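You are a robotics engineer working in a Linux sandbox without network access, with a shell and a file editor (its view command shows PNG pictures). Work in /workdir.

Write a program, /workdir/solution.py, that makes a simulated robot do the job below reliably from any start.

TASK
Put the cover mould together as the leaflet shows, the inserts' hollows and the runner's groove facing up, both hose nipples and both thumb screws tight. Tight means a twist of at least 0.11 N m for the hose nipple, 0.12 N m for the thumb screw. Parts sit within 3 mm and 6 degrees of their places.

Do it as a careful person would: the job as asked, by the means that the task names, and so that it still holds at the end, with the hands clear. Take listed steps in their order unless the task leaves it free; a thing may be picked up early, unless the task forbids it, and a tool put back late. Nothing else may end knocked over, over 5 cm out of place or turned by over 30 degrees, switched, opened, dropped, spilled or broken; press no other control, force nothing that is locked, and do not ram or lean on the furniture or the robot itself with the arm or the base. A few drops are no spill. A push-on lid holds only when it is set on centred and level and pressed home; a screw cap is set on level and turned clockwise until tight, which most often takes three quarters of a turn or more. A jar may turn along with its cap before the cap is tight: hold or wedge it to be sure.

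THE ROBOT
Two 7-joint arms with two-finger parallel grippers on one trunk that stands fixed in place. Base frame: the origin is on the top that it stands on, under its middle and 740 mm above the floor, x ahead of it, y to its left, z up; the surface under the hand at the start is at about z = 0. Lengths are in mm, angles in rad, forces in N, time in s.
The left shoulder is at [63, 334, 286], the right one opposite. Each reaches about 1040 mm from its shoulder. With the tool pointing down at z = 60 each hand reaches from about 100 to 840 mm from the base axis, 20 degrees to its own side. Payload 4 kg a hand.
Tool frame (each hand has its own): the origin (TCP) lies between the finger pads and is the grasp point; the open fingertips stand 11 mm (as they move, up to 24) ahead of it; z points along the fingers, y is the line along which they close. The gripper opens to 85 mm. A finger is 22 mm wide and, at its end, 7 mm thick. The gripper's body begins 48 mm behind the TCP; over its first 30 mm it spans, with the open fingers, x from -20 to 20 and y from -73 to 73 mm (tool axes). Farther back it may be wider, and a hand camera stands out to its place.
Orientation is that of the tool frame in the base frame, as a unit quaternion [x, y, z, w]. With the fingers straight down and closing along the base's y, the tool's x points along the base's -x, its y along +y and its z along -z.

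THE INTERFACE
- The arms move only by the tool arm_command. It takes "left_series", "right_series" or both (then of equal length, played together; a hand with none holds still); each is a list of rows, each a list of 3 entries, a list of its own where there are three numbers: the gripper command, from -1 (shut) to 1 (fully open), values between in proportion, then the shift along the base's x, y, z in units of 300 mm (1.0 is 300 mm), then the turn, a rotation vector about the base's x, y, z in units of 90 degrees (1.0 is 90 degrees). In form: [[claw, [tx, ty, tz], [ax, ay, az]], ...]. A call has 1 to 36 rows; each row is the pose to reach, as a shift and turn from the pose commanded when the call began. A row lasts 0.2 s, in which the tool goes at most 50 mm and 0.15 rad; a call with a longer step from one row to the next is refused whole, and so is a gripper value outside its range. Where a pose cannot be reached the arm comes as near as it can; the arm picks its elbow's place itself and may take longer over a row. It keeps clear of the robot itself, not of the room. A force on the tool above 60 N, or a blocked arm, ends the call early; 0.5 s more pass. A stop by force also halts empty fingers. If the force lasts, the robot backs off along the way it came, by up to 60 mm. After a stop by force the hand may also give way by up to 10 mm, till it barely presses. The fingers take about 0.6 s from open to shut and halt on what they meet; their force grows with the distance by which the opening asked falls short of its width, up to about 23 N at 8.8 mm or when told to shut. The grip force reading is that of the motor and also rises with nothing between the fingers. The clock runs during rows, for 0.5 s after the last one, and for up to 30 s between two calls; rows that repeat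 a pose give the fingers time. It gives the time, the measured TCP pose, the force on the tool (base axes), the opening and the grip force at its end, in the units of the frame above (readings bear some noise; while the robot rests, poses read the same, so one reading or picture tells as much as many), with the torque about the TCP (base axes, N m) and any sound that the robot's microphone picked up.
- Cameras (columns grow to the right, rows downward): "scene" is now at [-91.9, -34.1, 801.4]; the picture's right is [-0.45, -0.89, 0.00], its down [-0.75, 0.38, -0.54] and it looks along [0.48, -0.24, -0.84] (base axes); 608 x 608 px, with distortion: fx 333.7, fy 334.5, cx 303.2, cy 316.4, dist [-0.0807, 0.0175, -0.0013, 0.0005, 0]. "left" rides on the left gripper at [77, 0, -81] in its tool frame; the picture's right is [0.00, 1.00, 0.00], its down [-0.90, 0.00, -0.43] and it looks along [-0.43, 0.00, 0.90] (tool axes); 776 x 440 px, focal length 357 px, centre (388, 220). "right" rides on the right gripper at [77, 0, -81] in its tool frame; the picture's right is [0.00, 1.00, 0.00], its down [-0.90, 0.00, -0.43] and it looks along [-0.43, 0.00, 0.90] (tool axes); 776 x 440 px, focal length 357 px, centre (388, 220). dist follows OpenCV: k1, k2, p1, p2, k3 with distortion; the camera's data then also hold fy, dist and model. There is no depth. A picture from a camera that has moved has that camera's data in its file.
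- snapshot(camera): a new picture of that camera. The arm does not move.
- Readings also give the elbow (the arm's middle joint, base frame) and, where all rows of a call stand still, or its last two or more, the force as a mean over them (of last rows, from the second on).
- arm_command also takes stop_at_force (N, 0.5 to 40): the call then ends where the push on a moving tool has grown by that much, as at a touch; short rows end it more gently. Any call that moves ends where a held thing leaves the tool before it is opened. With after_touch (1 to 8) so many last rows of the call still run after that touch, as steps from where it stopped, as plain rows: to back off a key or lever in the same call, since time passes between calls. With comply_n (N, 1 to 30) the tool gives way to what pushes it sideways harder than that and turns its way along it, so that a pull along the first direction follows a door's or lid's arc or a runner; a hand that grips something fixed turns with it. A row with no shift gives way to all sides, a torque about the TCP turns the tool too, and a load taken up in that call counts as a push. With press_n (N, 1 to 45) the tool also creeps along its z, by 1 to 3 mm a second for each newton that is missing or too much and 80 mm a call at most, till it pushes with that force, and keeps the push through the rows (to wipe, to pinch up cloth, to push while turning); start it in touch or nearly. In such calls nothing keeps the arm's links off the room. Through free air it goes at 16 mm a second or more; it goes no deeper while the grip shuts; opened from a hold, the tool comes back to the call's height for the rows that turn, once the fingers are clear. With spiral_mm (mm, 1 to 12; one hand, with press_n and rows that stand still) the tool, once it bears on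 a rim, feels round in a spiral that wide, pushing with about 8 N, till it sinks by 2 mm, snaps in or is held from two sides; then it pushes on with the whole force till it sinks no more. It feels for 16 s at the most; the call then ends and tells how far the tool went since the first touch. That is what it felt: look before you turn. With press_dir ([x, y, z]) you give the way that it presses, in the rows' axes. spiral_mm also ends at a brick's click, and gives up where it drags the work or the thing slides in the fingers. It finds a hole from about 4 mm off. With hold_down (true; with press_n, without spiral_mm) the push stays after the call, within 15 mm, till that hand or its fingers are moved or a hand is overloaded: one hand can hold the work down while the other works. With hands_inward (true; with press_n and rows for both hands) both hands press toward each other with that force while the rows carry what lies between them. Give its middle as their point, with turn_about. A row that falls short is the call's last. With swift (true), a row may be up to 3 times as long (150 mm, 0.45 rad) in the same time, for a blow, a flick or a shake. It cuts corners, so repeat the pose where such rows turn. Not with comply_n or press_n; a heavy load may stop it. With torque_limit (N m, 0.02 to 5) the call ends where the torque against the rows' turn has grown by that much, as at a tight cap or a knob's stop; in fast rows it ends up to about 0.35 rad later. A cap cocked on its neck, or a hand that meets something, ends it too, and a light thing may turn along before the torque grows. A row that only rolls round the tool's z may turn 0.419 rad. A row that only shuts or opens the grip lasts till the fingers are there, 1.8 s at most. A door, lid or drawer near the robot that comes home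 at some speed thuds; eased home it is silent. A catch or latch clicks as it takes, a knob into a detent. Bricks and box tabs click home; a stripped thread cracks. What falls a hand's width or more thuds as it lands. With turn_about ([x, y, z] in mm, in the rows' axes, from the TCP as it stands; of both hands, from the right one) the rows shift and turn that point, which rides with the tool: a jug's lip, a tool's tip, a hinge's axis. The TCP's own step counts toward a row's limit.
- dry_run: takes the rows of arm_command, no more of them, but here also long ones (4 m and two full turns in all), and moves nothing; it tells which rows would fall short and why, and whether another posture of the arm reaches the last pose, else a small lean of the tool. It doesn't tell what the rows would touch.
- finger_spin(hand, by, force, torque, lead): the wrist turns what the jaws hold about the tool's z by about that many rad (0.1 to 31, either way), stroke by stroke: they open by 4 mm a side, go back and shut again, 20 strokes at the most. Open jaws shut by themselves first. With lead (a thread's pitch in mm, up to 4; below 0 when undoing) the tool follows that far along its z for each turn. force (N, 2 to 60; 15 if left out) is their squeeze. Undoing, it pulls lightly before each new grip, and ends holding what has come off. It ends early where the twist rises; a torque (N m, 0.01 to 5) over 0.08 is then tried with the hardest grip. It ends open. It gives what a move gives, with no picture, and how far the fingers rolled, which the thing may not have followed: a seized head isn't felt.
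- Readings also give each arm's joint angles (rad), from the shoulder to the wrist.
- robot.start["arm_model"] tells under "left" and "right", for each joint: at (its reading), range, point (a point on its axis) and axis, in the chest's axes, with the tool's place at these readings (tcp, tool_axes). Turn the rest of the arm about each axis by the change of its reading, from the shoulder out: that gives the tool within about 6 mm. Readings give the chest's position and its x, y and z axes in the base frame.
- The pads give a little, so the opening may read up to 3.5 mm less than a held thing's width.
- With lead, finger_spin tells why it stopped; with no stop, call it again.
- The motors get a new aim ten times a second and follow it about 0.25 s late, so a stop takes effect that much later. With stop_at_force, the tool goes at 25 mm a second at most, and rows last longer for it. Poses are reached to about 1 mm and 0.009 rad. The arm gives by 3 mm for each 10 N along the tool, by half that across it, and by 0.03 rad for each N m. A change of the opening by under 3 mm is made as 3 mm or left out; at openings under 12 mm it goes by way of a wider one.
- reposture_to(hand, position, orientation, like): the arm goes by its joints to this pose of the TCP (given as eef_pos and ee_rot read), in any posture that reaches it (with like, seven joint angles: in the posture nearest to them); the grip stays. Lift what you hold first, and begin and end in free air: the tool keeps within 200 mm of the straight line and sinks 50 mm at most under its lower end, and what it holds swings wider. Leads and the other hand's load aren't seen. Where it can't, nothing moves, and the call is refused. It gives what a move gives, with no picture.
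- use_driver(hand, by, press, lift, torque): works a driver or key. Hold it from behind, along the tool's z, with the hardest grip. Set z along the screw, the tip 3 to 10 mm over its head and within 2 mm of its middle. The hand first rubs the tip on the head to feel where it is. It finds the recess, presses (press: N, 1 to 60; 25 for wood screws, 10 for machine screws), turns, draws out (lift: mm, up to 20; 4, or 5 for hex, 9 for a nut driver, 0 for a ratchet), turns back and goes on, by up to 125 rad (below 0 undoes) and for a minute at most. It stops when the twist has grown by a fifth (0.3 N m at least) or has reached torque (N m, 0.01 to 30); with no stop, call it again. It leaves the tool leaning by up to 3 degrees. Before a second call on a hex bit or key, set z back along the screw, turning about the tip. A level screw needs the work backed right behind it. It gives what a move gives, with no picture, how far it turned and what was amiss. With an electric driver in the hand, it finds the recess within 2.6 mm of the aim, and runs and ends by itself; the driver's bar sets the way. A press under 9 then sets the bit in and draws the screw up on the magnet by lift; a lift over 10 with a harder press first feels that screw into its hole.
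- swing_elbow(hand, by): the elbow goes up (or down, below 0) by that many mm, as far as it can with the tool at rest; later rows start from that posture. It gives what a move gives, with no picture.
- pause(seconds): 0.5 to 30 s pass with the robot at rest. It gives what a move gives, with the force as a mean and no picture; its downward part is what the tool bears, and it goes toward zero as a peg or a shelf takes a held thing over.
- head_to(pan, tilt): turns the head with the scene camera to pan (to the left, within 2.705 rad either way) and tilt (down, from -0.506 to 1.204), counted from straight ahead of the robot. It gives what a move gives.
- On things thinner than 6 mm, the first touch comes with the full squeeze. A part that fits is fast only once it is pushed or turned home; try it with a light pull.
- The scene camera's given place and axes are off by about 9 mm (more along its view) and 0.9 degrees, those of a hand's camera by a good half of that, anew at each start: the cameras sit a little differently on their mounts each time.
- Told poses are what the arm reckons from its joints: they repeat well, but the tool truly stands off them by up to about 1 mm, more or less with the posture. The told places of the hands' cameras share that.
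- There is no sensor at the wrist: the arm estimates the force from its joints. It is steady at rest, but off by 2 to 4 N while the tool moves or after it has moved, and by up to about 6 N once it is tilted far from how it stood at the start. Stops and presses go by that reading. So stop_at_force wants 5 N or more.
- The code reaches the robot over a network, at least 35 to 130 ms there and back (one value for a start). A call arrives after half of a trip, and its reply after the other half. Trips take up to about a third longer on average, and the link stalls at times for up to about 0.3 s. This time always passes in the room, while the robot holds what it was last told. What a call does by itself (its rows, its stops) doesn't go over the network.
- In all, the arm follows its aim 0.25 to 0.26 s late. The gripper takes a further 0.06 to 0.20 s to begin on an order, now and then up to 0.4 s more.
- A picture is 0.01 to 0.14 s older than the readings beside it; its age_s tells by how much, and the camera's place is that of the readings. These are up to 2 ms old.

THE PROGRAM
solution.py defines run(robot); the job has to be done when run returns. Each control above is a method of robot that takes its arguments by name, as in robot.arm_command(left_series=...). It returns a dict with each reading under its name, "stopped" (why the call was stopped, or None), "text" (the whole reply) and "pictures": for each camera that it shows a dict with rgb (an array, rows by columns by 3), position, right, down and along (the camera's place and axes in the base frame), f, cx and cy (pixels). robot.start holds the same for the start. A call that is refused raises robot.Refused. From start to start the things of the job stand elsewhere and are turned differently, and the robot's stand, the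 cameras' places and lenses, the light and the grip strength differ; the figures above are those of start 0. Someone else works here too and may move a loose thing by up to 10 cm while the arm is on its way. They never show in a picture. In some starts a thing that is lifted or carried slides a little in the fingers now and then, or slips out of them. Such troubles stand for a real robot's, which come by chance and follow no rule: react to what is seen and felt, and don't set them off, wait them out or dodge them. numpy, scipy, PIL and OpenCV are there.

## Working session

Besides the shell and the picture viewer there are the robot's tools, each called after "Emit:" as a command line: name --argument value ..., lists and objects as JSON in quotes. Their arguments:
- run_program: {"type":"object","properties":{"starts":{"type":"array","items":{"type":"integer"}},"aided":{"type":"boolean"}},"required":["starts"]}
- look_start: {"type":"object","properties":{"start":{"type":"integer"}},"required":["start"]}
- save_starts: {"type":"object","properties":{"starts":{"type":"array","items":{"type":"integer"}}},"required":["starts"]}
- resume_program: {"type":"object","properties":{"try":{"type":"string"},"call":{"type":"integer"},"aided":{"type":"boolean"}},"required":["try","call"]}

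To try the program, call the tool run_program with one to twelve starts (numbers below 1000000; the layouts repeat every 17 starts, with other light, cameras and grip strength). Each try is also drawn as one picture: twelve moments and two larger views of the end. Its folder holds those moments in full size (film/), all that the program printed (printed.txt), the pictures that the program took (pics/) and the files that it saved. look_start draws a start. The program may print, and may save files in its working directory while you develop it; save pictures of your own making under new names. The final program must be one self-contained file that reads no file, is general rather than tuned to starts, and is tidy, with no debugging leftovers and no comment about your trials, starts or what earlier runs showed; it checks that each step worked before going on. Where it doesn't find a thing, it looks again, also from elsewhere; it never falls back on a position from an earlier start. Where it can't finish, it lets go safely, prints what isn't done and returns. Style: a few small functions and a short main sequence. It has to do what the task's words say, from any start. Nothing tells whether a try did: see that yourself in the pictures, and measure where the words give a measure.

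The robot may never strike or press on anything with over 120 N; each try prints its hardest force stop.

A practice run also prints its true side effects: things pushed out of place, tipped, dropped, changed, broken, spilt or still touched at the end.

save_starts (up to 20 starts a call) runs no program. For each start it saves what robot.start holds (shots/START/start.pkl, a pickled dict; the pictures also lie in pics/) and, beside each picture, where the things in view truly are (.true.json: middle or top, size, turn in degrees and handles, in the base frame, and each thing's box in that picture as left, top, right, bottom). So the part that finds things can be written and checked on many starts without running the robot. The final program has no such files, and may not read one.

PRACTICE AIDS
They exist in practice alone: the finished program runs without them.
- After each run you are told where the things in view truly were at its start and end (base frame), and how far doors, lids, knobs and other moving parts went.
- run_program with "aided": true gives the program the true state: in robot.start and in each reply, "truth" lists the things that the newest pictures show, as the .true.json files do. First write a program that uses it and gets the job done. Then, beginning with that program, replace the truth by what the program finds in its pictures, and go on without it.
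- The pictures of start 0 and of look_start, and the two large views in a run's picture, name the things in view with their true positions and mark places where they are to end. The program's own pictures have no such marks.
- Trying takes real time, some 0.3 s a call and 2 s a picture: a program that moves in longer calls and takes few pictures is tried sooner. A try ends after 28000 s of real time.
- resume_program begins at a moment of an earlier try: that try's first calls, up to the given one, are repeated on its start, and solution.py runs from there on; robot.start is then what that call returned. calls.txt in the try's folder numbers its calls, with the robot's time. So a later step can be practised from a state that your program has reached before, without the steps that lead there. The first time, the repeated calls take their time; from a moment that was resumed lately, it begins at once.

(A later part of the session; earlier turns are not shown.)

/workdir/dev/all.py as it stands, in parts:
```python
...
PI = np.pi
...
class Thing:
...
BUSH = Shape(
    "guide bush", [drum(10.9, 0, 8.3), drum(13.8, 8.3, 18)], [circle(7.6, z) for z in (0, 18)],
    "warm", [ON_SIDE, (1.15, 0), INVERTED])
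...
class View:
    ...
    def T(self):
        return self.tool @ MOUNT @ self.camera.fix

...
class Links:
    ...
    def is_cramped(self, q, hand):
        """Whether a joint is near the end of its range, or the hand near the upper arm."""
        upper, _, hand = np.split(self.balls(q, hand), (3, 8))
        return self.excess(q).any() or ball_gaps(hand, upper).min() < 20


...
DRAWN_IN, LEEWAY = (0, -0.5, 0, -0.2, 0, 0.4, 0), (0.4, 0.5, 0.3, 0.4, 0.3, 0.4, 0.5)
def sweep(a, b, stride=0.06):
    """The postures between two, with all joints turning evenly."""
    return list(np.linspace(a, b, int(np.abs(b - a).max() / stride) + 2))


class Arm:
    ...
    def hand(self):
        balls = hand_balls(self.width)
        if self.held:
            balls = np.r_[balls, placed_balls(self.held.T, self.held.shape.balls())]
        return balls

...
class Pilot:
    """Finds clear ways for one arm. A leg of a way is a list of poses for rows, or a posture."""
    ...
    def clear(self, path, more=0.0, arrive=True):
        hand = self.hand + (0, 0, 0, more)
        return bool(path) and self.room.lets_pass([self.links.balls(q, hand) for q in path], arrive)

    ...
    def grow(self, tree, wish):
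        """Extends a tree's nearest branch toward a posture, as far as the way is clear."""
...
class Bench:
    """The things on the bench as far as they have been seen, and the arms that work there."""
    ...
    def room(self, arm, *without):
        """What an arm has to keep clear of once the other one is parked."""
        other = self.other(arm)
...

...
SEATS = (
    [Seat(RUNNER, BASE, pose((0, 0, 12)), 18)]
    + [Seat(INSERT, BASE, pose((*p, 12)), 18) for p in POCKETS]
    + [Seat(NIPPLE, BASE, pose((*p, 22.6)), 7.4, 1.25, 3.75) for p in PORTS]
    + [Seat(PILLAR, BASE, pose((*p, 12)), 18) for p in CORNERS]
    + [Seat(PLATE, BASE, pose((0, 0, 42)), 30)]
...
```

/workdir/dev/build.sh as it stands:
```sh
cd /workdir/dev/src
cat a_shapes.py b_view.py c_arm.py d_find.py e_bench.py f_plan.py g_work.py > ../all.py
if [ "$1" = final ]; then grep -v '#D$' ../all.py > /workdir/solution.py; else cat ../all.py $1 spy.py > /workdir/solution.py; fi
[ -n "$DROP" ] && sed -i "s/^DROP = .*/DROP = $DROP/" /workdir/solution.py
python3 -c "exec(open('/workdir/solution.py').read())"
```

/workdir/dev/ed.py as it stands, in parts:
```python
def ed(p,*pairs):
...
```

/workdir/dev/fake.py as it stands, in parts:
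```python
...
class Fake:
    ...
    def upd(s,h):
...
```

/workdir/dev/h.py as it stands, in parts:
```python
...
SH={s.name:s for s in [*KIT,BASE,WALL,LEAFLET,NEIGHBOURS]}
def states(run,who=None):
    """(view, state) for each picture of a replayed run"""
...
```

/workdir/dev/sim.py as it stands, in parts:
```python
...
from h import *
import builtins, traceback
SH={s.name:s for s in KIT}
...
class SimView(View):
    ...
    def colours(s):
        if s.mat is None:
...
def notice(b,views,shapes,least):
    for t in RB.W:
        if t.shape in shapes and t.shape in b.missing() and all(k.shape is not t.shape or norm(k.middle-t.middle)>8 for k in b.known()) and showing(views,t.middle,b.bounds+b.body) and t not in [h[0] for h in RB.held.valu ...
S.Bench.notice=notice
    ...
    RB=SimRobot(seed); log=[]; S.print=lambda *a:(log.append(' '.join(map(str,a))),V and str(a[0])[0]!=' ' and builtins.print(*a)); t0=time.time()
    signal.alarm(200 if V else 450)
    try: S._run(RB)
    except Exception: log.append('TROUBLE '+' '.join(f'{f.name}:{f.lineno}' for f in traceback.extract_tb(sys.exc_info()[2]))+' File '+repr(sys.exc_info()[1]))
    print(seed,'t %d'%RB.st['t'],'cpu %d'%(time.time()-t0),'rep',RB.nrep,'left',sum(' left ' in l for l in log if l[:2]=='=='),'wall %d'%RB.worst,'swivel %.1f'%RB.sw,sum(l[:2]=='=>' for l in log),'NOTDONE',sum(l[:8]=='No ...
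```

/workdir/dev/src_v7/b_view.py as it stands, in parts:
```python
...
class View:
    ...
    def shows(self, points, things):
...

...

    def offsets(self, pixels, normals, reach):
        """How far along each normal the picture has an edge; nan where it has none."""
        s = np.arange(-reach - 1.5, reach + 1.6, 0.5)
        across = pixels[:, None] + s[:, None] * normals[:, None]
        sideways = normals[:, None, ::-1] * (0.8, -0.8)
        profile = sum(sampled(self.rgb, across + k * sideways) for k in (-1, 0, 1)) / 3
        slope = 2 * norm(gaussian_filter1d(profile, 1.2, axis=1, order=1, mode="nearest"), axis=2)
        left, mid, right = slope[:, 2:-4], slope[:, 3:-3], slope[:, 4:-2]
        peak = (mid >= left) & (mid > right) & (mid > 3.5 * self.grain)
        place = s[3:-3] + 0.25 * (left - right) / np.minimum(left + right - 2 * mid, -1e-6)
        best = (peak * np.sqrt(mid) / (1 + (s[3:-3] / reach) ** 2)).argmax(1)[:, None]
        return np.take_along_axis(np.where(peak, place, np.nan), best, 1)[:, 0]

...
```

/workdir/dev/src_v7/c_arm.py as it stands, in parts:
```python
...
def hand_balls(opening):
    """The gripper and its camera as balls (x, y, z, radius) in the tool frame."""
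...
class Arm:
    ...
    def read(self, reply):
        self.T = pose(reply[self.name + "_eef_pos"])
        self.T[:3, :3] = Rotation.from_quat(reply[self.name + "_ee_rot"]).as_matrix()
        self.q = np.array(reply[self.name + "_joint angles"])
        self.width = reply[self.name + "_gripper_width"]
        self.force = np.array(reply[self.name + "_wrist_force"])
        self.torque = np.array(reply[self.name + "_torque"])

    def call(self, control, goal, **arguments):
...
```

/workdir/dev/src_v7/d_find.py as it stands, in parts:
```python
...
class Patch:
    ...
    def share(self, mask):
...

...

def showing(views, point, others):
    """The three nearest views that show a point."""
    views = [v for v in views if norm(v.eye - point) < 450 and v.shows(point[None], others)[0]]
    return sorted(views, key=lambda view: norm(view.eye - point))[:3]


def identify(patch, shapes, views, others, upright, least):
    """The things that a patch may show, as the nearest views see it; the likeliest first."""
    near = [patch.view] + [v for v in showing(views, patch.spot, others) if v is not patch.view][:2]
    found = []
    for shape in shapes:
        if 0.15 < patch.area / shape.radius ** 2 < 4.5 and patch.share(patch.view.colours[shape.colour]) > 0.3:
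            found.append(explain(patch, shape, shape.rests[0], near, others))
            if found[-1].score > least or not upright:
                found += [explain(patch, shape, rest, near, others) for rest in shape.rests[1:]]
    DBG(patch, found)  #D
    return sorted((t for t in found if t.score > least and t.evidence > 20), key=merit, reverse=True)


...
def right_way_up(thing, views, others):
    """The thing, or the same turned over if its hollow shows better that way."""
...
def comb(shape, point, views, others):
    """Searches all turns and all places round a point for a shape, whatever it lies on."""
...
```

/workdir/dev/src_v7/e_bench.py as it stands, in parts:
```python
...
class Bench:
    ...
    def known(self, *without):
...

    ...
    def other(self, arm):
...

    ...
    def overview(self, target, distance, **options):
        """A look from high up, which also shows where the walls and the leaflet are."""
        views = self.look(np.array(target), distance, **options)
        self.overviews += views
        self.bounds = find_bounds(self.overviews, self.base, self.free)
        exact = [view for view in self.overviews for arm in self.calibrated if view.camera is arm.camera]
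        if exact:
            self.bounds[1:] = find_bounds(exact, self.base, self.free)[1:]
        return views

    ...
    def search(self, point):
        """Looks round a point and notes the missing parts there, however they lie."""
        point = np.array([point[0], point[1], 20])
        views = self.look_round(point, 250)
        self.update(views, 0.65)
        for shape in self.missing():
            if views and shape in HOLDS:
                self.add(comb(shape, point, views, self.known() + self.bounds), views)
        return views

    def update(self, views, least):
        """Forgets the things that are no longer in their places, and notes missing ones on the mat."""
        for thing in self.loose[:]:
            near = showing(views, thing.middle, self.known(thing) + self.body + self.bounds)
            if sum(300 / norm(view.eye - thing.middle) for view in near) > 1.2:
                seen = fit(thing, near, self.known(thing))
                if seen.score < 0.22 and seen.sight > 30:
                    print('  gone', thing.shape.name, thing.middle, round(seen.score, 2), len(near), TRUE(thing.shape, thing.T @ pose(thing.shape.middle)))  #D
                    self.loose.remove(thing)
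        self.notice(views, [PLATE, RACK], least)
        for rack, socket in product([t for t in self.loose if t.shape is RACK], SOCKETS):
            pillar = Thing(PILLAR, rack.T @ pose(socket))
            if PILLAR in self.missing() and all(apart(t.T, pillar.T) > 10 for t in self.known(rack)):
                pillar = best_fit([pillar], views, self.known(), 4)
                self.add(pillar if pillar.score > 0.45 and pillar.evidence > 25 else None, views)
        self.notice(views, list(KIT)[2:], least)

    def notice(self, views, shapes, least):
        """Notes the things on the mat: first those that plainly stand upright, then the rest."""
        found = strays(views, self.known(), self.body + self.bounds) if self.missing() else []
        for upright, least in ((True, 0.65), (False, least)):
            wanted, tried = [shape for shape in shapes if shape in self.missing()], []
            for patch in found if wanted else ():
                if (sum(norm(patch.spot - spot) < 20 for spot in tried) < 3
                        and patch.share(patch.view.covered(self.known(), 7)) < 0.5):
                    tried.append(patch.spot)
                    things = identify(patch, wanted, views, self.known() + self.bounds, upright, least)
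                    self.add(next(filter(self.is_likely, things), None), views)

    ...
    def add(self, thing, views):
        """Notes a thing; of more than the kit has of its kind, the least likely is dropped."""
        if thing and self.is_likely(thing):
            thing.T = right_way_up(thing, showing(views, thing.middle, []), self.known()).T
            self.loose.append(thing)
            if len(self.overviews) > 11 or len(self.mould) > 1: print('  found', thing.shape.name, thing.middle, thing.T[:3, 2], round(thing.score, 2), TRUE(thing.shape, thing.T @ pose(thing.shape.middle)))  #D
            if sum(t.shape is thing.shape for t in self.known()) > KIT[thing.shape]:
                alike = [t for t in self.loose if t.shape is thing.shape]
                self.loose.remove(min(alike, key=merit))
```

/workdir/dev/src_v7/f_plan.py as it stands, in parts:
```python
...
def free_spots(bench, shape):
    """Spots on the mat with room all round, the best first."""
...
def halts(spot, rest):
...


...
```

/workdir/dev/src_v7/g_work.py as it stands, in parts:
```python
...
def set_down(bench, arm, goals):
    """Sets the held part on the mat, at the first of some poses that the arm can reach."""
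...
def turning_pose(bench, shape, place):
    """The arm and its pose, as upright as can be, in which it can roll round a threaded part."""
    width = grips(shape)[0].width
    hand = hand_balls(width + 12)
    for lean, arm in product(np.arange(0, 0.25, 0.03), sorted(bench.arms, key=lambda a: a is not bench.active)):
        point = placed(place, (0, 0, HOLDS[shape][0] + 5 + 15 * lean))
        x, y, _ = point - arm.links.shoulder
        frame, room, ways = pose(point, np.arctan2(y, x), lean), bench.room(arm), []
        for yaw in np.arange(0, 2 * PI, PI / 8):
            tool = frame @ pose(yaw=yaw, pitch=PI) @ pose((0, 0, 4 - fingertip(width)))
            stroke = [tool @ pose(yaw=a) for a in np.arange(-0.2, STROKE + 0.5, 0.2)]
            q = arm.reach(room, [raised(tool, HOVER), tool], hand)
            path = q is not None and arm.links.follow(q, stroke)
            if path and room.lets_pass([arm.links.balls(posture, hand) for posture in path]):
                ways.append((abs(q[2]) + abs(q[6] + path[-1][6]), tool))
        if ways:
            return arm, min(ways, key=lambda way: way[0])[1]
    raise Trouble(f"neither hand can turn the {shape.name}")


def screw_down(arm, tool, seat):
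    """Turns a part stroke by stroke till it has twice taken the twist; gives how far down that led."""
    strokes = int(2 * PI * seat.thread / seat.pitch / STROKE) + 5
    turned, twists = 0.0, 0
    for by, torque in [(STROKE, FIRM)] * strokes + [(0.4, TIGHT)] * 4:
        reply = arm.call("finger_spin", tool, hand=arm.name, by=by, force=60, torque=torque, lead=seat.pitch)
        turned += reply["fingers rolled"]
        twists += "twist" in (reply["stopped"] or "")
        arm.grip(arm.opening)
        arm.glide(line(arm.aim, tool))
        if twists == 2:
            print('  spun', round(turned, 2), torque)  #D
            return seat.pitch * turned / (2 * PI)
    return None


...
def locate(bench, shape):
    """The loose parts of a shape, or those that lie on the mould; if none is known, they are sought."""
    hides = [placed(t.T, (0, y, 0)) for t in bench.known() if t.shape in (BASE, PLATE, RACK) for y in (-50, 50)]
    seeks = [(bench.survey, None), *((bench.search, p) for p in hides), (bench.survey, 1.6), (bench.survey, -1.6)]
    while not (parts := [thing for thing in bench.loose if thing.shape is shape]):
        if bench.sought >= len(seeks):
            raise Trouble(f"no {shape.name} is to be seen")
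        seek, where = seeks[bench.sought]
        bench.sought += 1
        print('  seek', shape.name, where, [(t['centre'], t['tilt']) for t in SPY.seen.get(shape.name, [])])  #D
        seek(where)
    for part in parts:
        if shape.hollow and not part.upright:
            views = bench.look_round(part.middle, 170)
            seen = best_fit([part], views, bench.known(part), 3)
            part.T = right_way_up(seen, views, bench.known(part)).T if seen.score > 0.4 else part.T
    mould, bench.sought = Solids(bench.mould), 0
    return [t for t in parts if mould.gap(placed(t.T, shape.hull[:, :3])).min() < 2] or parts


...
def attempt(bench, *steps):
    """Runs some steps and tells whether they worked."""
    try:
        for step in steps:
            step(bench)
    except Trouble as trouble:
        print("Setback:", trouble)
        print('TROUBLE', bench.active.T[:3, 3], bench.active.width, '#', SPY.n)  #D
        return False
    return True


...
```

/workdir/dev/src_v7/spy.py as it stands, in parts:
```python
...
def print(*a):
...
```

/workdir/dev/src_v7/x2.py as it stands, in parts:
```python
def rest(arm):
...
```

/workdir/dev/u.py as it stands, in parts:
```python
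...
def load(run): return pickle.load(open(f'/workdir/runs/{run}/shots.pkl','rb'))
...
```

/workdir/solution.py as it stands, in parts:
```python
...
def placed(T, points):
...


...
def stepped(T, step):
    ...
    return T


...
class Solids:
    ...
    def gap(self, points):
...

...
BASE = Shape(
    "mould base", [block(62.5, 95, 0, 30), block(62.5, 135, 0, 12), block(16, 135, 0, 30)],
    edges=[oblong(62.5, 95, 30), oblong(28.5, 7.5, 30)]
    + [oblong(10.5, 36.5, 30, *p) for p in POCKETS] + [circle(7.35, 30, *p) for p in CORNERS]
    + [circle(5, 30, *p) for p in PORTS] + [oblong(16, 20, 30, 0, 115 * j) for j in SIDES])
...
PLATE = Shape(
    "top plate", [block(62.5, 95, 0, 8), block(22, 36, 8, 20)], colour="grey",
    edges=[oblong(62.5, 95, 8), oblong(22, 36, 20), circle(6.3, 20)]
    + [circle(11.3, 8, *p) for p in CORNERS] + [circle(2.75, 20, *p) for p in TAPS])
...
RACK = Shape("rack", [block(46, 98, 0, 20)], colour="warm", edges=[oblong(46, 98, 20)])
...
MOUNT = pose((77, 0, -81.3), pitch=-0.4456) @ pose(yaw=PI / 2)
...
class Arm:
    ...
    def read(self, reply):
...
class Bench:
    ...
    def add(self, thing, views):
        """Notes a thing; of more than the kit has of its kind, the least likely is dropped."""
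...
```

```bash
cd /workdir/dev; cat > e4.py <<'E'
from ed import ed
ed('b_view.py',
'''    def offsets(self, pixels, normals, reach):
''','''    def thinned(self):
        """The same view with little more than its colours, to be kept for long."""
        view = copy(self)
        view.rgb = view.slant = None
        return view

    def offsets(self, pixels, normals, reach):
''')
ed('d_find.py',
('def showing(','def identify('),'',
'''    """The things that a patch may show, as the nearest views see it; the likeliest first."""
    near = [patch.view] + [v for v in showing(views, patch.spot, others) if v is not patch.view][:2]
''','''    """The things that a patch may show, as its own view and two more see it; the likeliest first."""
    near = [patch.view] + [view for view in views if view is not patch.view][:2]
''')
ed('e_bench.py',
'self.overviews += views','self.overviews += [view.thinned() for view in views]',
'''    def update(self, views, least):
''','''    def showing(self, views, point, *without):
        """The three nearest views that show a point."""
        things = self.known(*without) + self.body + self.bounds
        views = [v for v in views if norm(v.eye - point) < 450 and v.shows(point[None], things)[0]]
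        return sorted(views, key=lambda view: norm(view.eye - point))[:3]

    def update(self, views, least):
''',
'near = showing(views, thing.middle, self.known(thing) + self.body + self.bounds)','near = self.showing(views, thing.middle, thing)',
'''                    things = identify(patch, wanted, views, self.known() + self.bounds, upright, least)
''','''                    near = self.showing(views, patch.spot)
                    things = identify(patch, wanted, near, self.known() + self.bounds, upright, least)
''',
'right_way_up(thing, showing(views, thing.middle, []), self.known())','right_way_up(thing, self.showing(views, thing.middle, *self.known()), self.known())',
'comb(shape, point, views, self.known() + self.bounds)','comb(shape, point, views, self.known() + self.body[1:] + self.bounds)')
ed('g_work.py',
'''            print('  spun', round(turned, 2), torque)  #D
''','''            print(f"The {seat.shape.name} holds {torque} N m after {turned / (2 * PI):.1f} turns.")
            print('  spun', round(turned, 2), torque)  #D
''')
E
python3 e4.py; sed -i 's/showing(views,t.middle,b.bounds+b.body)/b.showing(views,t.middle,*b.known())/' sim.py; sh build.sh; grep -n "self.greys" src/b_view.py; head -12 ../runs/024_start102/calls.txt | cut -c1-200; grep -c . ../runs/024_start102/calls.txt; grep -h "leant" ../runs/021_start60/calls.txt | head -3 | cut -c1-300; ls ../runs/024_start102
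(OMP_NUM_THREADS=1 timeout 550 python3 x2.py 024_start106 024_start101 023_start84 021_start72 021_start63 024_start100 > o1 2>&1 &  OMP_NUM_THREADS=1 timeout 550 python3 x2.py 024_start105 024_start108 021_start61 021_start74 023_start80 023_start86 > o2 2>&1; wait); cat o1 o2
```

```text
15:        self.fix, self.greys = np.eye(4), []
21:        self.greys.append(ratios[(np.abs(np.log(ratios)).max(1) < 0.4) & (sample.max(1) < 250)])
22:        return (rgb / np.median(np.vstack(self.greys[:4]), axis=0)).astype(np.float32)
1 1.0 s arm_command
2 3.7 s reposture_to
3 4.9 s arm_command
4 5.0 s snapshot
5 6.3 s arm_command
6 11.1 s reposture_to
7 15.8 s reposture_to
8 17.0 s arm_command
9 19.6 s arm_command
10 31.7 s reposture_to
11 35.5 s reposture_to
12 36.7 s arm_command
641
calls.pkl
calls.txt
film
film.png
log.txt
pics
printed.txt
shots.pkl
solution.py
start.pkl
states.pkl
024_start106 9 22 22 60s [('lost', 'cavity insert', array([220., -21.,  10.]), np.float64(0.0)), ('new', 'cavity insert', array([  59., -229.,   15.]), np.float64(1.0), np.float64(0.6))]
024_start101 9 22 22 47s []
023_start84 9 22 22 49s []
021_start72 9 22 22 73s []
021_start63 9 22 22 86s []
024_start100 9 22 22 32s []
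024_start105 9 22 22 52s []
024_start108 9 22 22 56s []
021_start61 9 21 21 98s []
021_start74 9 22 22 95s []
023_start80 9 22 22 52s []
023_start86 9 22 22 63s []
```

```bash
cd /workdir/dev; cat > e5.py <<'E'
from ed import ed
ed('b_view.py',
'''        self.greys.append(ratios[(np.abs(np.log(ratios)).max(1) < 0.4) & (sample.max(1) < 250)])
        return (rgb / np.median(np.vstack(self.greys[:4]), axis=0)).astype(np.float32)
''','''        if len(self.greys) < 4:
            self.greys.append(ratios[(np.abs(np.log(ratios)).max(1) < 0.4) & (sample.max(1) < 250)])
        return (rgb / np.median(np.vstack(self.greys), axis=0)).astype(np.float32)
''')
E
python3 e5.py; sh build.sh final; python3 - <<'E'
import ast,collections,re
src=open('/workdir/solution.py').read(); t=ast.parse(src)
words=collections.Counter(re.findall(r'[A-Za-z_]\w*',re.sub(r'""".*?"""|#[^\n]*','',src,flags=re.S)))
defs=set()
for n in ast.walk(t):
    if isinstance(n,(ast.FunctionDef,ast.ClassDef)): defs.add(n.name)
    if isinstance(n,ast.Name) and isinstance(n.ctx,ast.Store): defs.add(n.id)
    if isinstance(n,ast.alias): defs.add(n.asname or n.name)
print('once',[d for d in defs if words[d]<2])
loads={n.attr for n in ast.walk(t) if isinstance(n,ast.Attribute) and isinstance(n.ctx,ast.Load)}
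print('attrs',{n.attr for n in ast.walk(t) if isinstance(n,ast.Attribute) and isinstance(n.ctx,ast.Store)}-loads)
for f in ast.walk(t):
    if isinstance(f,ast.FunctionDef):
        st={n.id for n in ast.walk(f) if isinstance(n,ast.Name) and isinstance(n.ctx,ast.Store)}|{a.arg for a in f.args.args}; ld={n.id for n in ast.walk(f) if isinstance(n,ast.Name) and isinstance(n.ctx,ast.Load)}
        if st-ld-{'_','self'}: print(f.name,st-ld)
        if f.end_lineno-f.lineno>24: print('long',f.name,f.end_lineno-f.lineno)
import builtins
allst=defs|{a.arg for n in ast.walk(t) if isinstance(n,ast.arguments) for a in n.args+[x for x in(n.vararg,n.kwarg) if x]}|{n.name for n in ast.walk(t) if isinstance(n,ast.ExceptHandler)}
print('undefined',{n.id for n in ast.walk(t) if isinstance(n,ast.Name)}-allst-set(dir(builtins)))
print(len(src.split('\n')),max(map(len,src.split('\n'))),[l.strip() for l in src.split('\n') if 'print(' in l or 'open(' in l])
E
grep -n "return views\|\.search(" /workdir/solution.py
```

```text
once ['run', 'ROLL']
attrs {'torque'}
undefined set()
1738 140 ['print(f"The {seat.shape.name} holds {torque} N m after {turned / (2 * PI):.1f} turns.")', 'print("Setback:", trouble)', 'print(f"Not done: a {seat.shape.name} is not in its place.")', 'print(f"Not done: a {seat.shape.name} is not tight.")']
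1091:        return views
1128:        return views
1138:        return views
1658:        bench.search(move.goal[:3, 3])
1699:    bench.search(placed(bench.active.T, (0, 0, 20)))
```

```bash
cd /workdir/dev; awk 'length>110{print FILENAME": "FNR": "$0}' src/[a-g]_*[^0].py | grep -v '#D$'
```

```text
src/c_arm.py: 170:         self.aim = self.T if reply["stopped"] or not (arrived or pushed) else stepped(goal, arrived * miss / 4)
src/d_find.py: 124:         if 0.15 < patch.area / shape.radius ** 2 < 4.5 and patch.share(patch.view.colours[shape.colour]) > 0.3:
src/e_bench.py: 86:             if q is not None and q[1] > -0.2 and abs(q[0]) < 1.9 and fixtures.gap(np.linspace(target, (T @ MOUNT)[:3, 3], 9)[2:]).min() > 0:
src/f_plan.py: 84:                 found.append((0.1 * near + over / 50 + 20 * abs(tool[2, 1]) + abs(q[2]) + 0.1 * q[6] ** 2, twist, q))
src/g_work.py: 237:     for lean, arm in product(np.arange(0, 0.25, 0.03), sorted(bench.arms, key=lambda a: a is not bench.active)):
src/g_work.py: 297:     hides = [placed(t.T, (0, y, 0)) for t in bench.known() if t.shape in (BASE, PLATE, RACK) for y in (-50, 50)]
src/g_work.py: 298:     seeks = [(bench.survey, None), *((bench.search, p) for p in hides), (bench.survey, 1.6), (bench.survey, -1.6)]
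src/g_work.py: 359:         set_down(bench, arm, [T for rest in rests for spot in free_spots(bench, shape) for T in halts(spot, rest)])
```

```bash
cd /workdir/dev; cat > e6.py <<'E'
from ed import ed
ed('c_arm.py',
'''        self.torque = np.array(reply[self.name + "_torque"])
''','',
'''        self.aim = self.T if reply["stopped"] or not (arrived or pushed) else stepped(goal, arrived * miss / 4)
''','''        kept = (arrived or pushed) and not reply["stopped"]
        self.aim = stepped(goal, arrived * miss / 4) if kept else self.T
''')
ed('d_find.py',
'''        if 0.15 < patch.area / shape.radius ** 2 < 4.5 and patch.share(patch.view.colours[shape.colour]) > 0.3:
''','''        coloured = patch.share(patch.view.colours[shape.colour])
        if 0.15 < patch.area / shape.radius ** 2 < 4.5 and coloured > 0.3:
''')
ed('e_bench.py',
'''            if q is not None and q[1] > -0.2 and abs(q[0]) < 1.9 and fixtures.gap(np.linspace(target, (T @ MOUNT)[:3, 3], 9)[2:]).min() > 0:
''','''            sight = np.linspace(target, (T @ MOUNT)[:3, 3], 9)[2:]
            if q is not None and q[1] > -0.2 and abs(q[0]) < 1.9 and fixtures.gap(sight).min() > 0:
''',
'''self.body[1:] + self.bounds), views)
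        return views
''','''self.body[1:] + self.bounds), views)
''',
'''"""Notes the things on the mat: first those that plainly stand upright, then the rest."""''',
'''"""Notes the things on the mat: first those that may well stand upright, then the rest."""''')
ed('f_plan.py',
'''                found.append((0.1 * near + over / 50 + 20 * abs(tool[2, 1]) + abs(q[2]) + 0.1 * q[6] ** 2, twist, q))
''','''                cost = 0.1 * near + over / 50 + 20 * abs(tool[2, 1]) + abs(q[2]) + 0.1 * q[6] ** 2
                found.append((cost, twist, q))
''')
ed('g_work.py',
'''    hand = hand_balls(width + 12)
    for lean, arm in product(np.arange(0, 0.25, 0.03), sorted(bench.arms, key=lambda a: a is not bench.active)):
''','''    hand, arms = hand_balls(width + 12), (bench.active, bench.other(bench.active))
    for lean, arm in product(np.arange(0, 0.25, 0.03), arms):
''',
('    hides = [placed(','    while not (parts'),
'''    big = [thing for thing in bench.known() if thing.shape in (BASE, PLATE, RACK)]
    close = [(bench.search, placed(thing.T, (0, y, 0))) for thing, y in product(big, (-50, 50))]
    seeks = [(bench.survey, None), *close, (bench.survey, 1.6), (bench.survey, -1.6)]
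''',
'''        set_down(bench, arm, [T for rest in rests for spot in free_spots(bench, shape) for T in halts(spot, rest)])
''','''        spots = free_spots(bench, shape)
        set_down(bench, arm, [T for rest, spot in product(rests, spots) for T in halts(spot, rest)])
''',
'''    except Trouble as trouble:
        print("Setback:", trouble)
''','''    except (Trouble, ValueError, cv2.error) as trouble:
        print("Setback:", trouble)
        if not isinstance(trouble, Trouble): print(traceback.format_exc())  #D
''')
E
python3 e6.py; sh build.sh; (OMP_NUM_THREADS=1 timeout 500 python3 sim.py 16 1 > o1 2>&1 &  OMP_NUM_THREADS=1 timeout 500 python3 sim.py 12 11 > o2 2>&1; wait); cat o1 o2; cp -r src src_v8; sh build.sh final; wc /workdir/solution.py
```

```text
16 t 1783 cpu 450 rep 119 left 2 wall 9 swivel 0.8 2 NOTDONE 0 ['The hose nipple holds 0.2 N m after 3.2 turns.', 'The hose nipple holds 0.2 N m after 3.2 turns.']
12 t 3641 cpu 46 rep 117 left 1 wall 11 swivel 0.7 1 NOTDONE 0 ['The hose nipple holds 0.2 N m after 3.2 turns.', 'The hose nipple holds 0.2 N m after 3.2 turns.']
11 t 3647 cpu 45 rep 109 left 4 wall 6 swivel 0.7 2 NOTDONE 0 ['The hose nipple holds 0.2 N m after 3.2 turns.', 'The hose nipple holds 0.2 N m after 3.2 turns.']
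 1741 10576 81460 /workdir/solution.py
```

```bash
cd /workdir/dev; (OMP_NUM_THREADS=1 timeout 300 python3 sim.py -v 16 > o1 2>&1 &  OMP_NUM_THREADS=1 timeout 300 python3 sim.py 1 > o2 2>&1; wait); tail -32 o1 | cut -c1-220; cat o2
```

```text
calib right 5 [ 200. -120.    0.] 0.0 0.9 [0. 0. 0. 0. 0. 0.]
missing [] [('cavity insert', array([416., 176.,  15.]), 0.9)] # 0
== runner bar right [189.94 118.35  15.  ] 1.0 lean 0.00 w 14 # 0
== cavity insert right [120.79 151.42  15.  ] 1.0 lean 0.20 w 20 # 0
== cavity insert right [273.19 126.49  15.  ] 1.0 lean 0.00 w 20 # 0
== cavity insert right [-11.31 140.28  15.  ] 1.0 lean 0.10 w 20 # 0
=> cavity insert right [415.93 175.91  15.  ] -1.0 lean 2.14 w 72 # 0
=> cavity insert right [280.22 120.     7.66] -0.0 lean 1.00 w 72 # 0
== cavity insert right [360.   220.34  12.78] 1.0 lean 0.00 w 20 # 0
== hose nipple right [ 313.89 -216.56   20.  ] 1.0 lean 0.30 w 22.2 # 0
calib left 5 [ 200. -120.    0.] 0.0 0.9 [0. 0. 0. 0. 0. 0.]
The hose nipple holds 0.2 N m after 3.2 turns.
== hose nipple left [ 59.85 -87.5   20.  ] 1.0 lean 0.20 w 22.2 # 0
The hose nipple holds 0.2 N m after 3.2 turns.
== guide pillar left [ 209.72 -312.86   34.  ] 1.0 lean 0.00 w 14 # 0
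== guide pillar right [ 209.7  -462.87   34.  ] 1.0 lean 0.20 w 14 # 0
== guide pillar right [ 209.75 -412.72   34.  ] 1.0 lean 0.30 w 14 # 0
== guide pillar right [ 209.05 -362.57   34.  ] 1.0 lean 0.45 w 14 # 0
== top plate right [358.2  -80.78  10.  ] 1.0 lean 0.00 w 44 # 0
== guide bush right [ 361.03 -451.85    9.  ] 1.0 lean 0.30 w 27.6 # 0
== guide bush right [ 425.53 -445.02    9.  ] 1.0 lean 0.00 w 27.6 # 0
== guide bush right [  28.87 -408.93    9.  ] 1.0 lean 0.80 w 27.6 # 0
16 t 1783 cpu 200 rep 119 left 2 wall 9 swivel 0.8 2 NOTDONE 0 ['The hose nipple holds 0.2 N m after 3.2 turns.', 'The hose nipple holds 0.2 N m after 3.2 turns.']
1 t 3692 cpu 58 rep 142 left 3 wall 7 swivel 1.3 2 NOTDONE 0 ['The hose nipple holds 0.2 N m after 3.2 turns.', 'The hose nipple holds 0.2 N m after 3.2 turns.']
```

```bash
cd /workdir/dev; sed -i "s/not l.startswith(('calib','missing \[\]'))\]\[:2\]/not l.startswith(('calib','missing []','The '))][-3:]/" sim.py; sed -i 's/signal.alarm(200 if V else 450)/signal.alarm(int(os.environ.get("AL",450)))/; s/^import builtins, traceback/import builtins, traceback, os/' sim.py; AL=90 OMP_NUM_THREADS=1 python3 sim.py 16 | cut -c1-900
```

```text
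16 t 284 cpu 90 rep 37 left 0 wall 33 swivel 0.8 0 NOTDONE 0 ['TROUBLE <module>:98 run:1758 attempt:1732 assemble:1701 fill:1673 go_for:1397 next_move:1350 detour:1337 plan:1300 ways_to:1277 placed_balls:479 __getitem__:344 alarm:76 File TimeoutError()']
```

```bash
cd /workdir/dev; AL=260 OMP_NUM_THREADS=1 python3 sim.py 16 | cut -c1-1200; ps aux --sort=-%cpu | head -4 | cut -c1-150
```

```text
16 t 1783 cpu 260 rep 119 left 2 wall 9 swivel 0.8 2 NOTDONE 0 ['TROUBLE [  16.18 -410.28   81.55] 27.5356580296589 # 0', 'NOWAY right [-2.75  0.69  0.04  2.4  -0.27  0.86  0.01] [  16.18 -410.28   81.55] [ 343.23 -107.95   58.27] 19.8', 'TROUBLE <module>:98 run:1761 attempt:1732 recover:1723 free_hand:1714 set_down:1528 tr:80 travel:713 legs:760 roundabout:770 grow:780 clear:734 lets_pass:588 linspace:178 _moveaxis_dispatcher:1478 alarm:76 File TimeoutError()']
USER       PID %CPU %MEM    VSZ   RSS TTY      STAT START   TIME COMMAND
agent    23119 50.0  0.1   7112  4212 ?        R    19:28   0:00 ps aux --sort=-%cpu
root         1  0.5  0.3  66688 14316 ?        S<Ll 01:14   6:10 /process_api --firecracker-init --addr 0.0.0.0:2024 --max-ws-buffer-size 32768 --bloc
```

```bash
cd /workdir/dev; python3 - <<'E'
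import pickle,numpy as np
np.set_printoptions(precision=2,suppress=True,linewidth=150)
C=pickle.load(open('/workdir/runs/024_start101/calls.pkl','rb'))
for n,k,a,r in C:
    if 448<=n<=489: print(n,k[:9],np.array(r['right_joint angles']),np.array(r['right_eef_pos']).round(),r['t'])
s=pickle.load(open('/workdir/runs/024_start101/start.pkl','rb')); print(s['arm_model']['right']['range'])
E
```

```text
448 arm_comma [ 1.26  0.42  0.01  2.29 -0.02  0.43 -2.02] [154. -42.  75.] 1089.9
449 arm_comma [ 1.27  0.29  0.02  2.24 -0.01  0.61 -2.03] [153. -42. 122.] 1091.1
451 arm_comma [ 1.27  0.29  0.02  2.24 -0.01  0.61 -2.03] [153. -42. 121.] 1093.9
452 arm_comma [ 1.27  0.29  0.02  2.24 -0.01  0.61 -2.03] [153. -42. 121.] 1101.5
453 reposture [ 0.44  0.06 -0.06  2.11 -0.05  0.96 -1.87] [ 308. -179.  221.] 1104.5
454 reposture [-0.41 -0.18 -0.17  1.97 -0.07  1.31 -1.73] [ 299. -364.  319.] 1107.4
455 reposture [-1.24 -0.41 -0.26  1.84 -0.11  1.66 -1.58] [ 184. -436.  400.] 1110.3
456 reposture [-1.38 -0.54 -0.12  2.   -0.09  1.63 -1.11] [ 125. -426.  369.] 1112.5
457 reposture [-1.99 -0.55 -0.15  2.04 -0.04  1.55 -1.3 ] [  42. -456.  360.] 1114.9
458 reposture [-2.62 -0.56 -0.2   2.07  0.01  1.46 -1.47] [ -45. -422.  352.] 1117.3
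459 reposture [-2.8   0.37  0.09  2.26 -0.28  0.83 -0.14] [-132. -444.  112.] 1122.0
460 reposture [-2.74  0.69  0.04  2.4  -0.27  0.86  0.01] [  17. -412.   81.] 1123.7
461 arm_comma [-2.75  0.69  0.04  2.4  -0.27  0.86  0.01] [  16. -410.   81.] 1124.9
463 arm_comma [-2.76  0.85  0.02  2.39 -0.31  0.7   0.07] [  16. -410.   34.] 1127.9
464 arm_comma [-2.76  0.85  0.02  2.39 -0.31  0.71  0.07] [  16. -410.   34.] 1129.2
465 arm_comma [-2.73  0.68  0.06  2.4  -0.28  0.87  0.03] [  15. -410.   82.] 1130.4
466 arm_comma [-2.72  0.61  0.07  2.4  -0.26  0.94  0.01] [  16. -410.  103.] 1161.4
467 reposture [-2.73  0.47  0.08  2.28 -0.25  1.04  0.05] [ -47. -432.  124.] 1162.6
468 reposture [-2.73  0.32  0.1   2.16 -0.23  1.13  0.08] [-104. -450.  163.] 1163.8
469 reposture [-2.73  0.18  0.12  2.05 -0.22  1.22  0.12] [-151. -459.  218.] 1165.0
470 reposture [-2.71  0.03  0.15  1.93 -0.19  1.3   0.14] [-183. -460.  284.] 1166.2
471 reposture [-2.68 -0.1   0.2   1.68 -0.17  1.51  0.12] [-207. -456.  396.] 1167.7
472 reposture [-2.62 -0.23  0.24  1.44 -0.14  1.71  0.07] [-190. -437.  510.] 1169.1
473 reposture [-2.77 -0.35  0.15  1.19 -0.16  1.91  0.09] [-135. -404.  610.] 1170.5
474 reposture [-2.15 -0.46  0.24  1.15 -0.1   1.93  0.19] [ -69. -447.  637.] 1173.0
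475 reposture [-1.39 -0.57  0.32  1.12  0.04  1.94  0.22] [ -26. -456.  655.] 1175.7
476 reposture [-0.82 -0.54  0.27  0.99 -0.09  1.89  0.15] [ 109. -476.  713.] 1178.0
477 reposture [-0.19 -0.51  0.21  0.86 -0.18  1.84  0.05] [ 209. -381.  772.] 1180.4
478 reposture [ 0.39 -0.47  0.14  0.73 -0.29  1.79 -0.03] [ 196. -240.  828.] 1182.7
479 reposture [ 0.44 -0.31  0.18  0.81 -0.29  1.77  0.03] [ 286. -204.  774.] 1184.0
480 reposture [ 0.52 -0.15  0.19  0.87 -0.24  1.75  0.07] [ 356. -164.  702.] 1185.2
481 reposture [ 0.53  0.01  0.16  0.94 -0.21  1.73  0.12] [ 406. -124.  616.] 1186.4
482 reposture [ 0.64  0.17  0.22  1.01 -0.17  1.71  0.16] [435. -91. 521.] 1187.7
483 reposture [ 0.72  0.34  0.25  1.08 -0.14  1.68  0.2 ] [443. -66. 424.] 1188.9
484 reposture [ 0.79  0.49  0.28  1.16 -0.11  1.66  0.25] [435. -54. 328.] 1190.3
485 reposture [ 0.86  0.66  0.31  1.23 -0.09  1.64  0.3 ] [413. -58. 240.] 1191.5
486 reposture [ 0.93  0.82  0.34  1.3  -0.06  1.62  0.34] [382. -76. 163.] 1192.9
487 reposture [ 1.    0.98  0.37  1.37 -0.03  1.59  0.4 ] [ 348. -107.   99.] 1194.1
488 arm_comma [ 0.99  1.04  0.35  1.38 -0.04  1.52  0.39] [ 346. -109.   59.] 1195.5
489 arm_comma [ 0.99  1.09  0.34  1.38 -0.05  1.48  0.38] [ 346. -110.   34.] 1198.0
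[[-3.05433, 3.05433], [-2.19911, 2.19911], [-3.05433, 3.05433], [0.03491, 2.53073], [-3.05433, 3.05433], [-2.04204, 2.04204], [-3.05433, 3.05433]]
```

```bash
cd /workdir/dev; cat > x8.py <<'E'
from h import *
run='024_start101'; st=pickle.load(open(f'/workdir/runs/{run}/states.pkl','rb')); s=st[462]
C={c[0]:c for c in pickle.load(open(f'/workdir/runs/{run}/calls.pkl','rb'))}
F=Fake(16,S); b=Bench(F); T=lambda k:[Thing(SH[a],M) for a,M in s[k]]
b.base,*fl=T('mould'); b.filled=dict(zip(SEATS,fl)); b.loose=T('loose'); b.bounds=T('bounds'); r,l=b.arms; b.active=r
part=min(b.loose,key=lambda t:norm(t.middle-(29,-409,9))); b.loose.remove(part)
F.q['left']=s['q'][1]; l.read(F.upd('left'))
F.q['right']=np.array(C[464][3]['right_joint angles']); r.read(F.upd('right')); r.held=Thing(BUSH,inv(r.T)@part.T); r.width=27.6
first=np.array(C[466][3]['right_joint angles']); P=Pilot(r.links,r.hand(),b.room(r),12); print(r.links.lengths)
lasts=[np.array(C[n][3]['right_joint angles']) for n in (449,487,486)]
def rrt(self,first,last,seed,mode):
    chance, trees = np.random.default_rng(seed), [[[first]], [[last]]]
    for k in range(400):
        wish = first + chance.random(7) * (last - first) + chance.normal(DRAWN_IN, LEEWAY)
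        if mode==1 and k%4>1: wish[1]=chance.normal(.2,.2)-wish[3]/2
        if mode==2 and k%4>1:
            wish[1]=chance.normal(.2,.2)-wish[3]/2; wish[0]=trees[k%2][0][0][0]
        if mode==3 and k%3==2:
            wish[1]=chance.normal(.2,.2)-wish[3]/2
            for t in trees: self.grow(t,np.r_[t[0][0][0],wish[1:]])
        mine = self.grow(trees[k % 2], wish)
        theirs = self.grow(trees[1 - k % 2], mine[-1])
        if np.allclose(mine[-1], theirs[-1]): return k
    return -1
for mode in map(int,sys.argv[1:]):
    t=time.time(); print(mode,[rrt(P,first,la,sd,mode) for la in lasts for sd in range(5)],'%.0fs'%(time.time()-t),flush=True)
E
(OMP_NUM_THREADS=1 timeout 400 python3 x8.py 0 3 > o1 2>&1 &  OMP_NUM_THREADS=1 timeout 400 python3 x8.py 1 2 > o2 2>&1; wait); cat o1 o2
```

```text
[420.84 314.36 309.5 ]
0 [-1, -1, -1, -1, 151, 341, -1, -1, -1, -1, 341, -1, -1, 103, -1] 88s
3 [355, 284, 152, 173, 92, 273, 374, 17, 315, 71, 16, 347, 8, 278, 168] 58s
[420.84 314.36 309.5 ]
1 [140, 227, -1, 104, 370, 283, 190, 126, 103, -1, -1, 202, 126, 264, 256] 50s
2 [202, 250, 390, -1, 38, -1, -1, 338, -1, 69, -1, -1, 302, 327, 35] 70s
```

```bash
cd /workdir/dev; sed '/^def rrt/,$d' x8.py > x9.py; cat >> x9.py <<'E'
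for q6 in (1.0,1.5,1.9):
    print('q6',q6)
    for q2 in np.arange(-1.1,.1,.15):
        row=''
        for q4 in np.arange(.3,2.45,.2):
            n=0
            for q7 in (-3,-1.5,0,1.5):
                q=np.array([0,q2,0,q4,0,q6,q7*.9]); a,c=q.copy(),q.copy(); a[0]=-2.7; c[0]=.3
                n+=(not P.links.is_cramped(q,P.hand)) and P.clear(sweep(a,c),12) and P.clear([a,a],12)
            row+=' %d'%n
        print('%5.2f'%q2,row)
E
OMP_NUM_THREADS=1 python3 x9.py
```

```text
[420.84 314.36 309.5 ]
q6 1.0
-1.10  0 0 0 0 0 0 0 0 0 0 0
-0.95  0 0 0 0 0 0 0 0 0 0 0
-0.80  0 0 0 0 0 0 0 0 0 0 0
-0.65  0 0 0 0 0 0 0 0 0 0 0
-0.50  4 4 4 0 0 0 0 0 0 0 0
-0.35  4 0 0 0 0 0 0 0 0 0 0
-0.20  0 0 0 0 0 0 0 0 0 0 0
-0.05  0 0 0 0 0 0 0 0 0 0 0
 0.10  0 0 0 0 0 0 0 0 0 0 0
q6 1.5
-1.10  0 0 0 0 0 0 0 0 0 0 0
-0.95  0 0 0 0 0 0 0 0 0 0 0
-0.80  0 0 0 0 0 0 0 0 0 0 0
-0.65  0 0 0 0 0 0 0 0 0 0 0
-0.50  4 4 0 0 0 0 0 0 0 2 0
-0.35  4 0 0 0 0 0 0 0 0 0 0
-0.20  0 0 0 0 0 0 0 0 0 0 0
-0.05  0 0 0 0 0 0 0 0 0 0 0
 0.10  0 0 0 0 0 0 0 0 0 0 0
q6 1.9
-1.10  0 0 0 0 0 0 0 0 0 0 0
-0.95  0 0 0 0 0 0 0 0 0 0 0
-0.80  0 0 0 0 0 0 0 0 0 0 0
-0.65  0 0 0 0 0 0 0 0 0 0 0
-0.50  4 4 4 4 1 3 3 3 4 0 0
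-0.35  4 0 0 0 0 0 0 0 0 0 0
-0.20  0 0 0 0 0 0 0 0 0 0 0
-0.05  0 0 0 0 0 0 0 0 0 0 0
 0.10  0 0 0 0 0 0 0 0 0 0 0
```

```bash
cd /workdir/dev; sed '/^def rrt/,$d' x8.py > x9.py; cat >> x9.py <<'E'
def rrt(self,first,last,seed,mode):
    chance, trees = np.random.default_rng(seed), [[[first]], [[last]]]
    for k in range(400):
        wish = first + chance.random(7) * (last - first) + chance.normal(DRAWN_IN, LEEWAY)
        if mode==1 and k%5==4:
            wish[1:6]=(-.5,0,chance.uniform(.5,2),0,1.9)
            for t,q in zip(trees,(first,last)): self.grow(t,np.r_[q[0],wish[1:]])
        if mode==2 and k%5==4:
            wish[:6]=((first,last)[k%2][0],-.5,0,chance.uniform(.5,2),0,1.9)
        mine = self.grow(trees[k % 2], wish)
        theirs = self.grow(trees[1 - k % 2], mine[-1])
        if np.allclose(mine[-1], theirs[-1]): return k
    return -1
for mode in map(int,sys.argv[1:]):
    t=time.time(); print(mode,[rrt(P,first,la,sd,mode) for la in lasts for sd in range(8)],'%.0fs'%(time.time()-t),flush=True)
E
(OMP_NUM_THREADS=1 timeout 400 python3 x9.py 1 > o1 2>&1 &  OMP_NUM_THREADS=1 timeout 400 python3 x9.py 2 > o2 2>&1; wait); cat o1 o2
```

```text
[420.84 314.36 309.5 ]
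1 [19, 19, 74, 4, 14, 41, 4, 5, 144, 244, 54, 14, 14, 109, 124, 194, 139, 92, 39, 29, 14, 109, 124, 194] 40s
[420.84 314.36 309.5 ]
2 [35, 212, -1, 146, 233, 40, 9, 23, -1, -1, 79, -1, -1, 170, -1, -1, -1, 92, 76, -1, -1, 186, 193, 194] 89s
```

```bash
cd /workdir/dev; cat > e7.py <<'E'
from ed import ed
ed('c_arm.py',
'''chance.normal(DRAWN_IN, LEEWAY)
''','''chance.normal(DRAWN_IN, LEEWAY)
            if k > 10 and k % 5 == 4:  # tucked in, the arm can swing round between a wall and the mast
                wish[1:6] = (-0.5, 0, chance.uniform(0.7, 2), 0, 1.9)
                for tree, q in zip(trees, (first, last)):
                    self.grow(tree, np.r_[q[0], wish[1:]])
''')
E
python3 e7.py; sh build.sh; sed -i 's/chance.uniform(.5,2)/chance.uniform(.7,2)/' x9.py; (OMP_NUM_THREADS=1 timeout 400 python3 x9.py 1 > o1 2>&1 &  OMP_NUM_THREADS=1 timeout 500 python3 sim.py 16 > o2 2>&1; wait); cat o1 o2 | cut -c1-500
```

```text
[420.84 314.36 309.5 ]
1 [19, 20, 9, 4, 14, 41, 4, 5, 184, 103, 74, 29, 14, 109, 139, 144, 147, 92, 74, 24, 14, 199, 139, 164] 39s
16 t 3828 cpu 195 rep 182 left 3 wall 9 swivel 1.1 2 NOTDONE 0 []
```

```bash
cd /workdir/dev; rm -rf src_v8; cp -r src src_v8; sh build.sh final; cp /workdir/solution.py final_v8.py; grep -c "#D\|SPY\|pickle" /workdir/solution.py; wc -l /workdir/solution.py; ps aux | grep -c "sim.py"
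```

```text
0
1745 /workdir/solution.py
1
```

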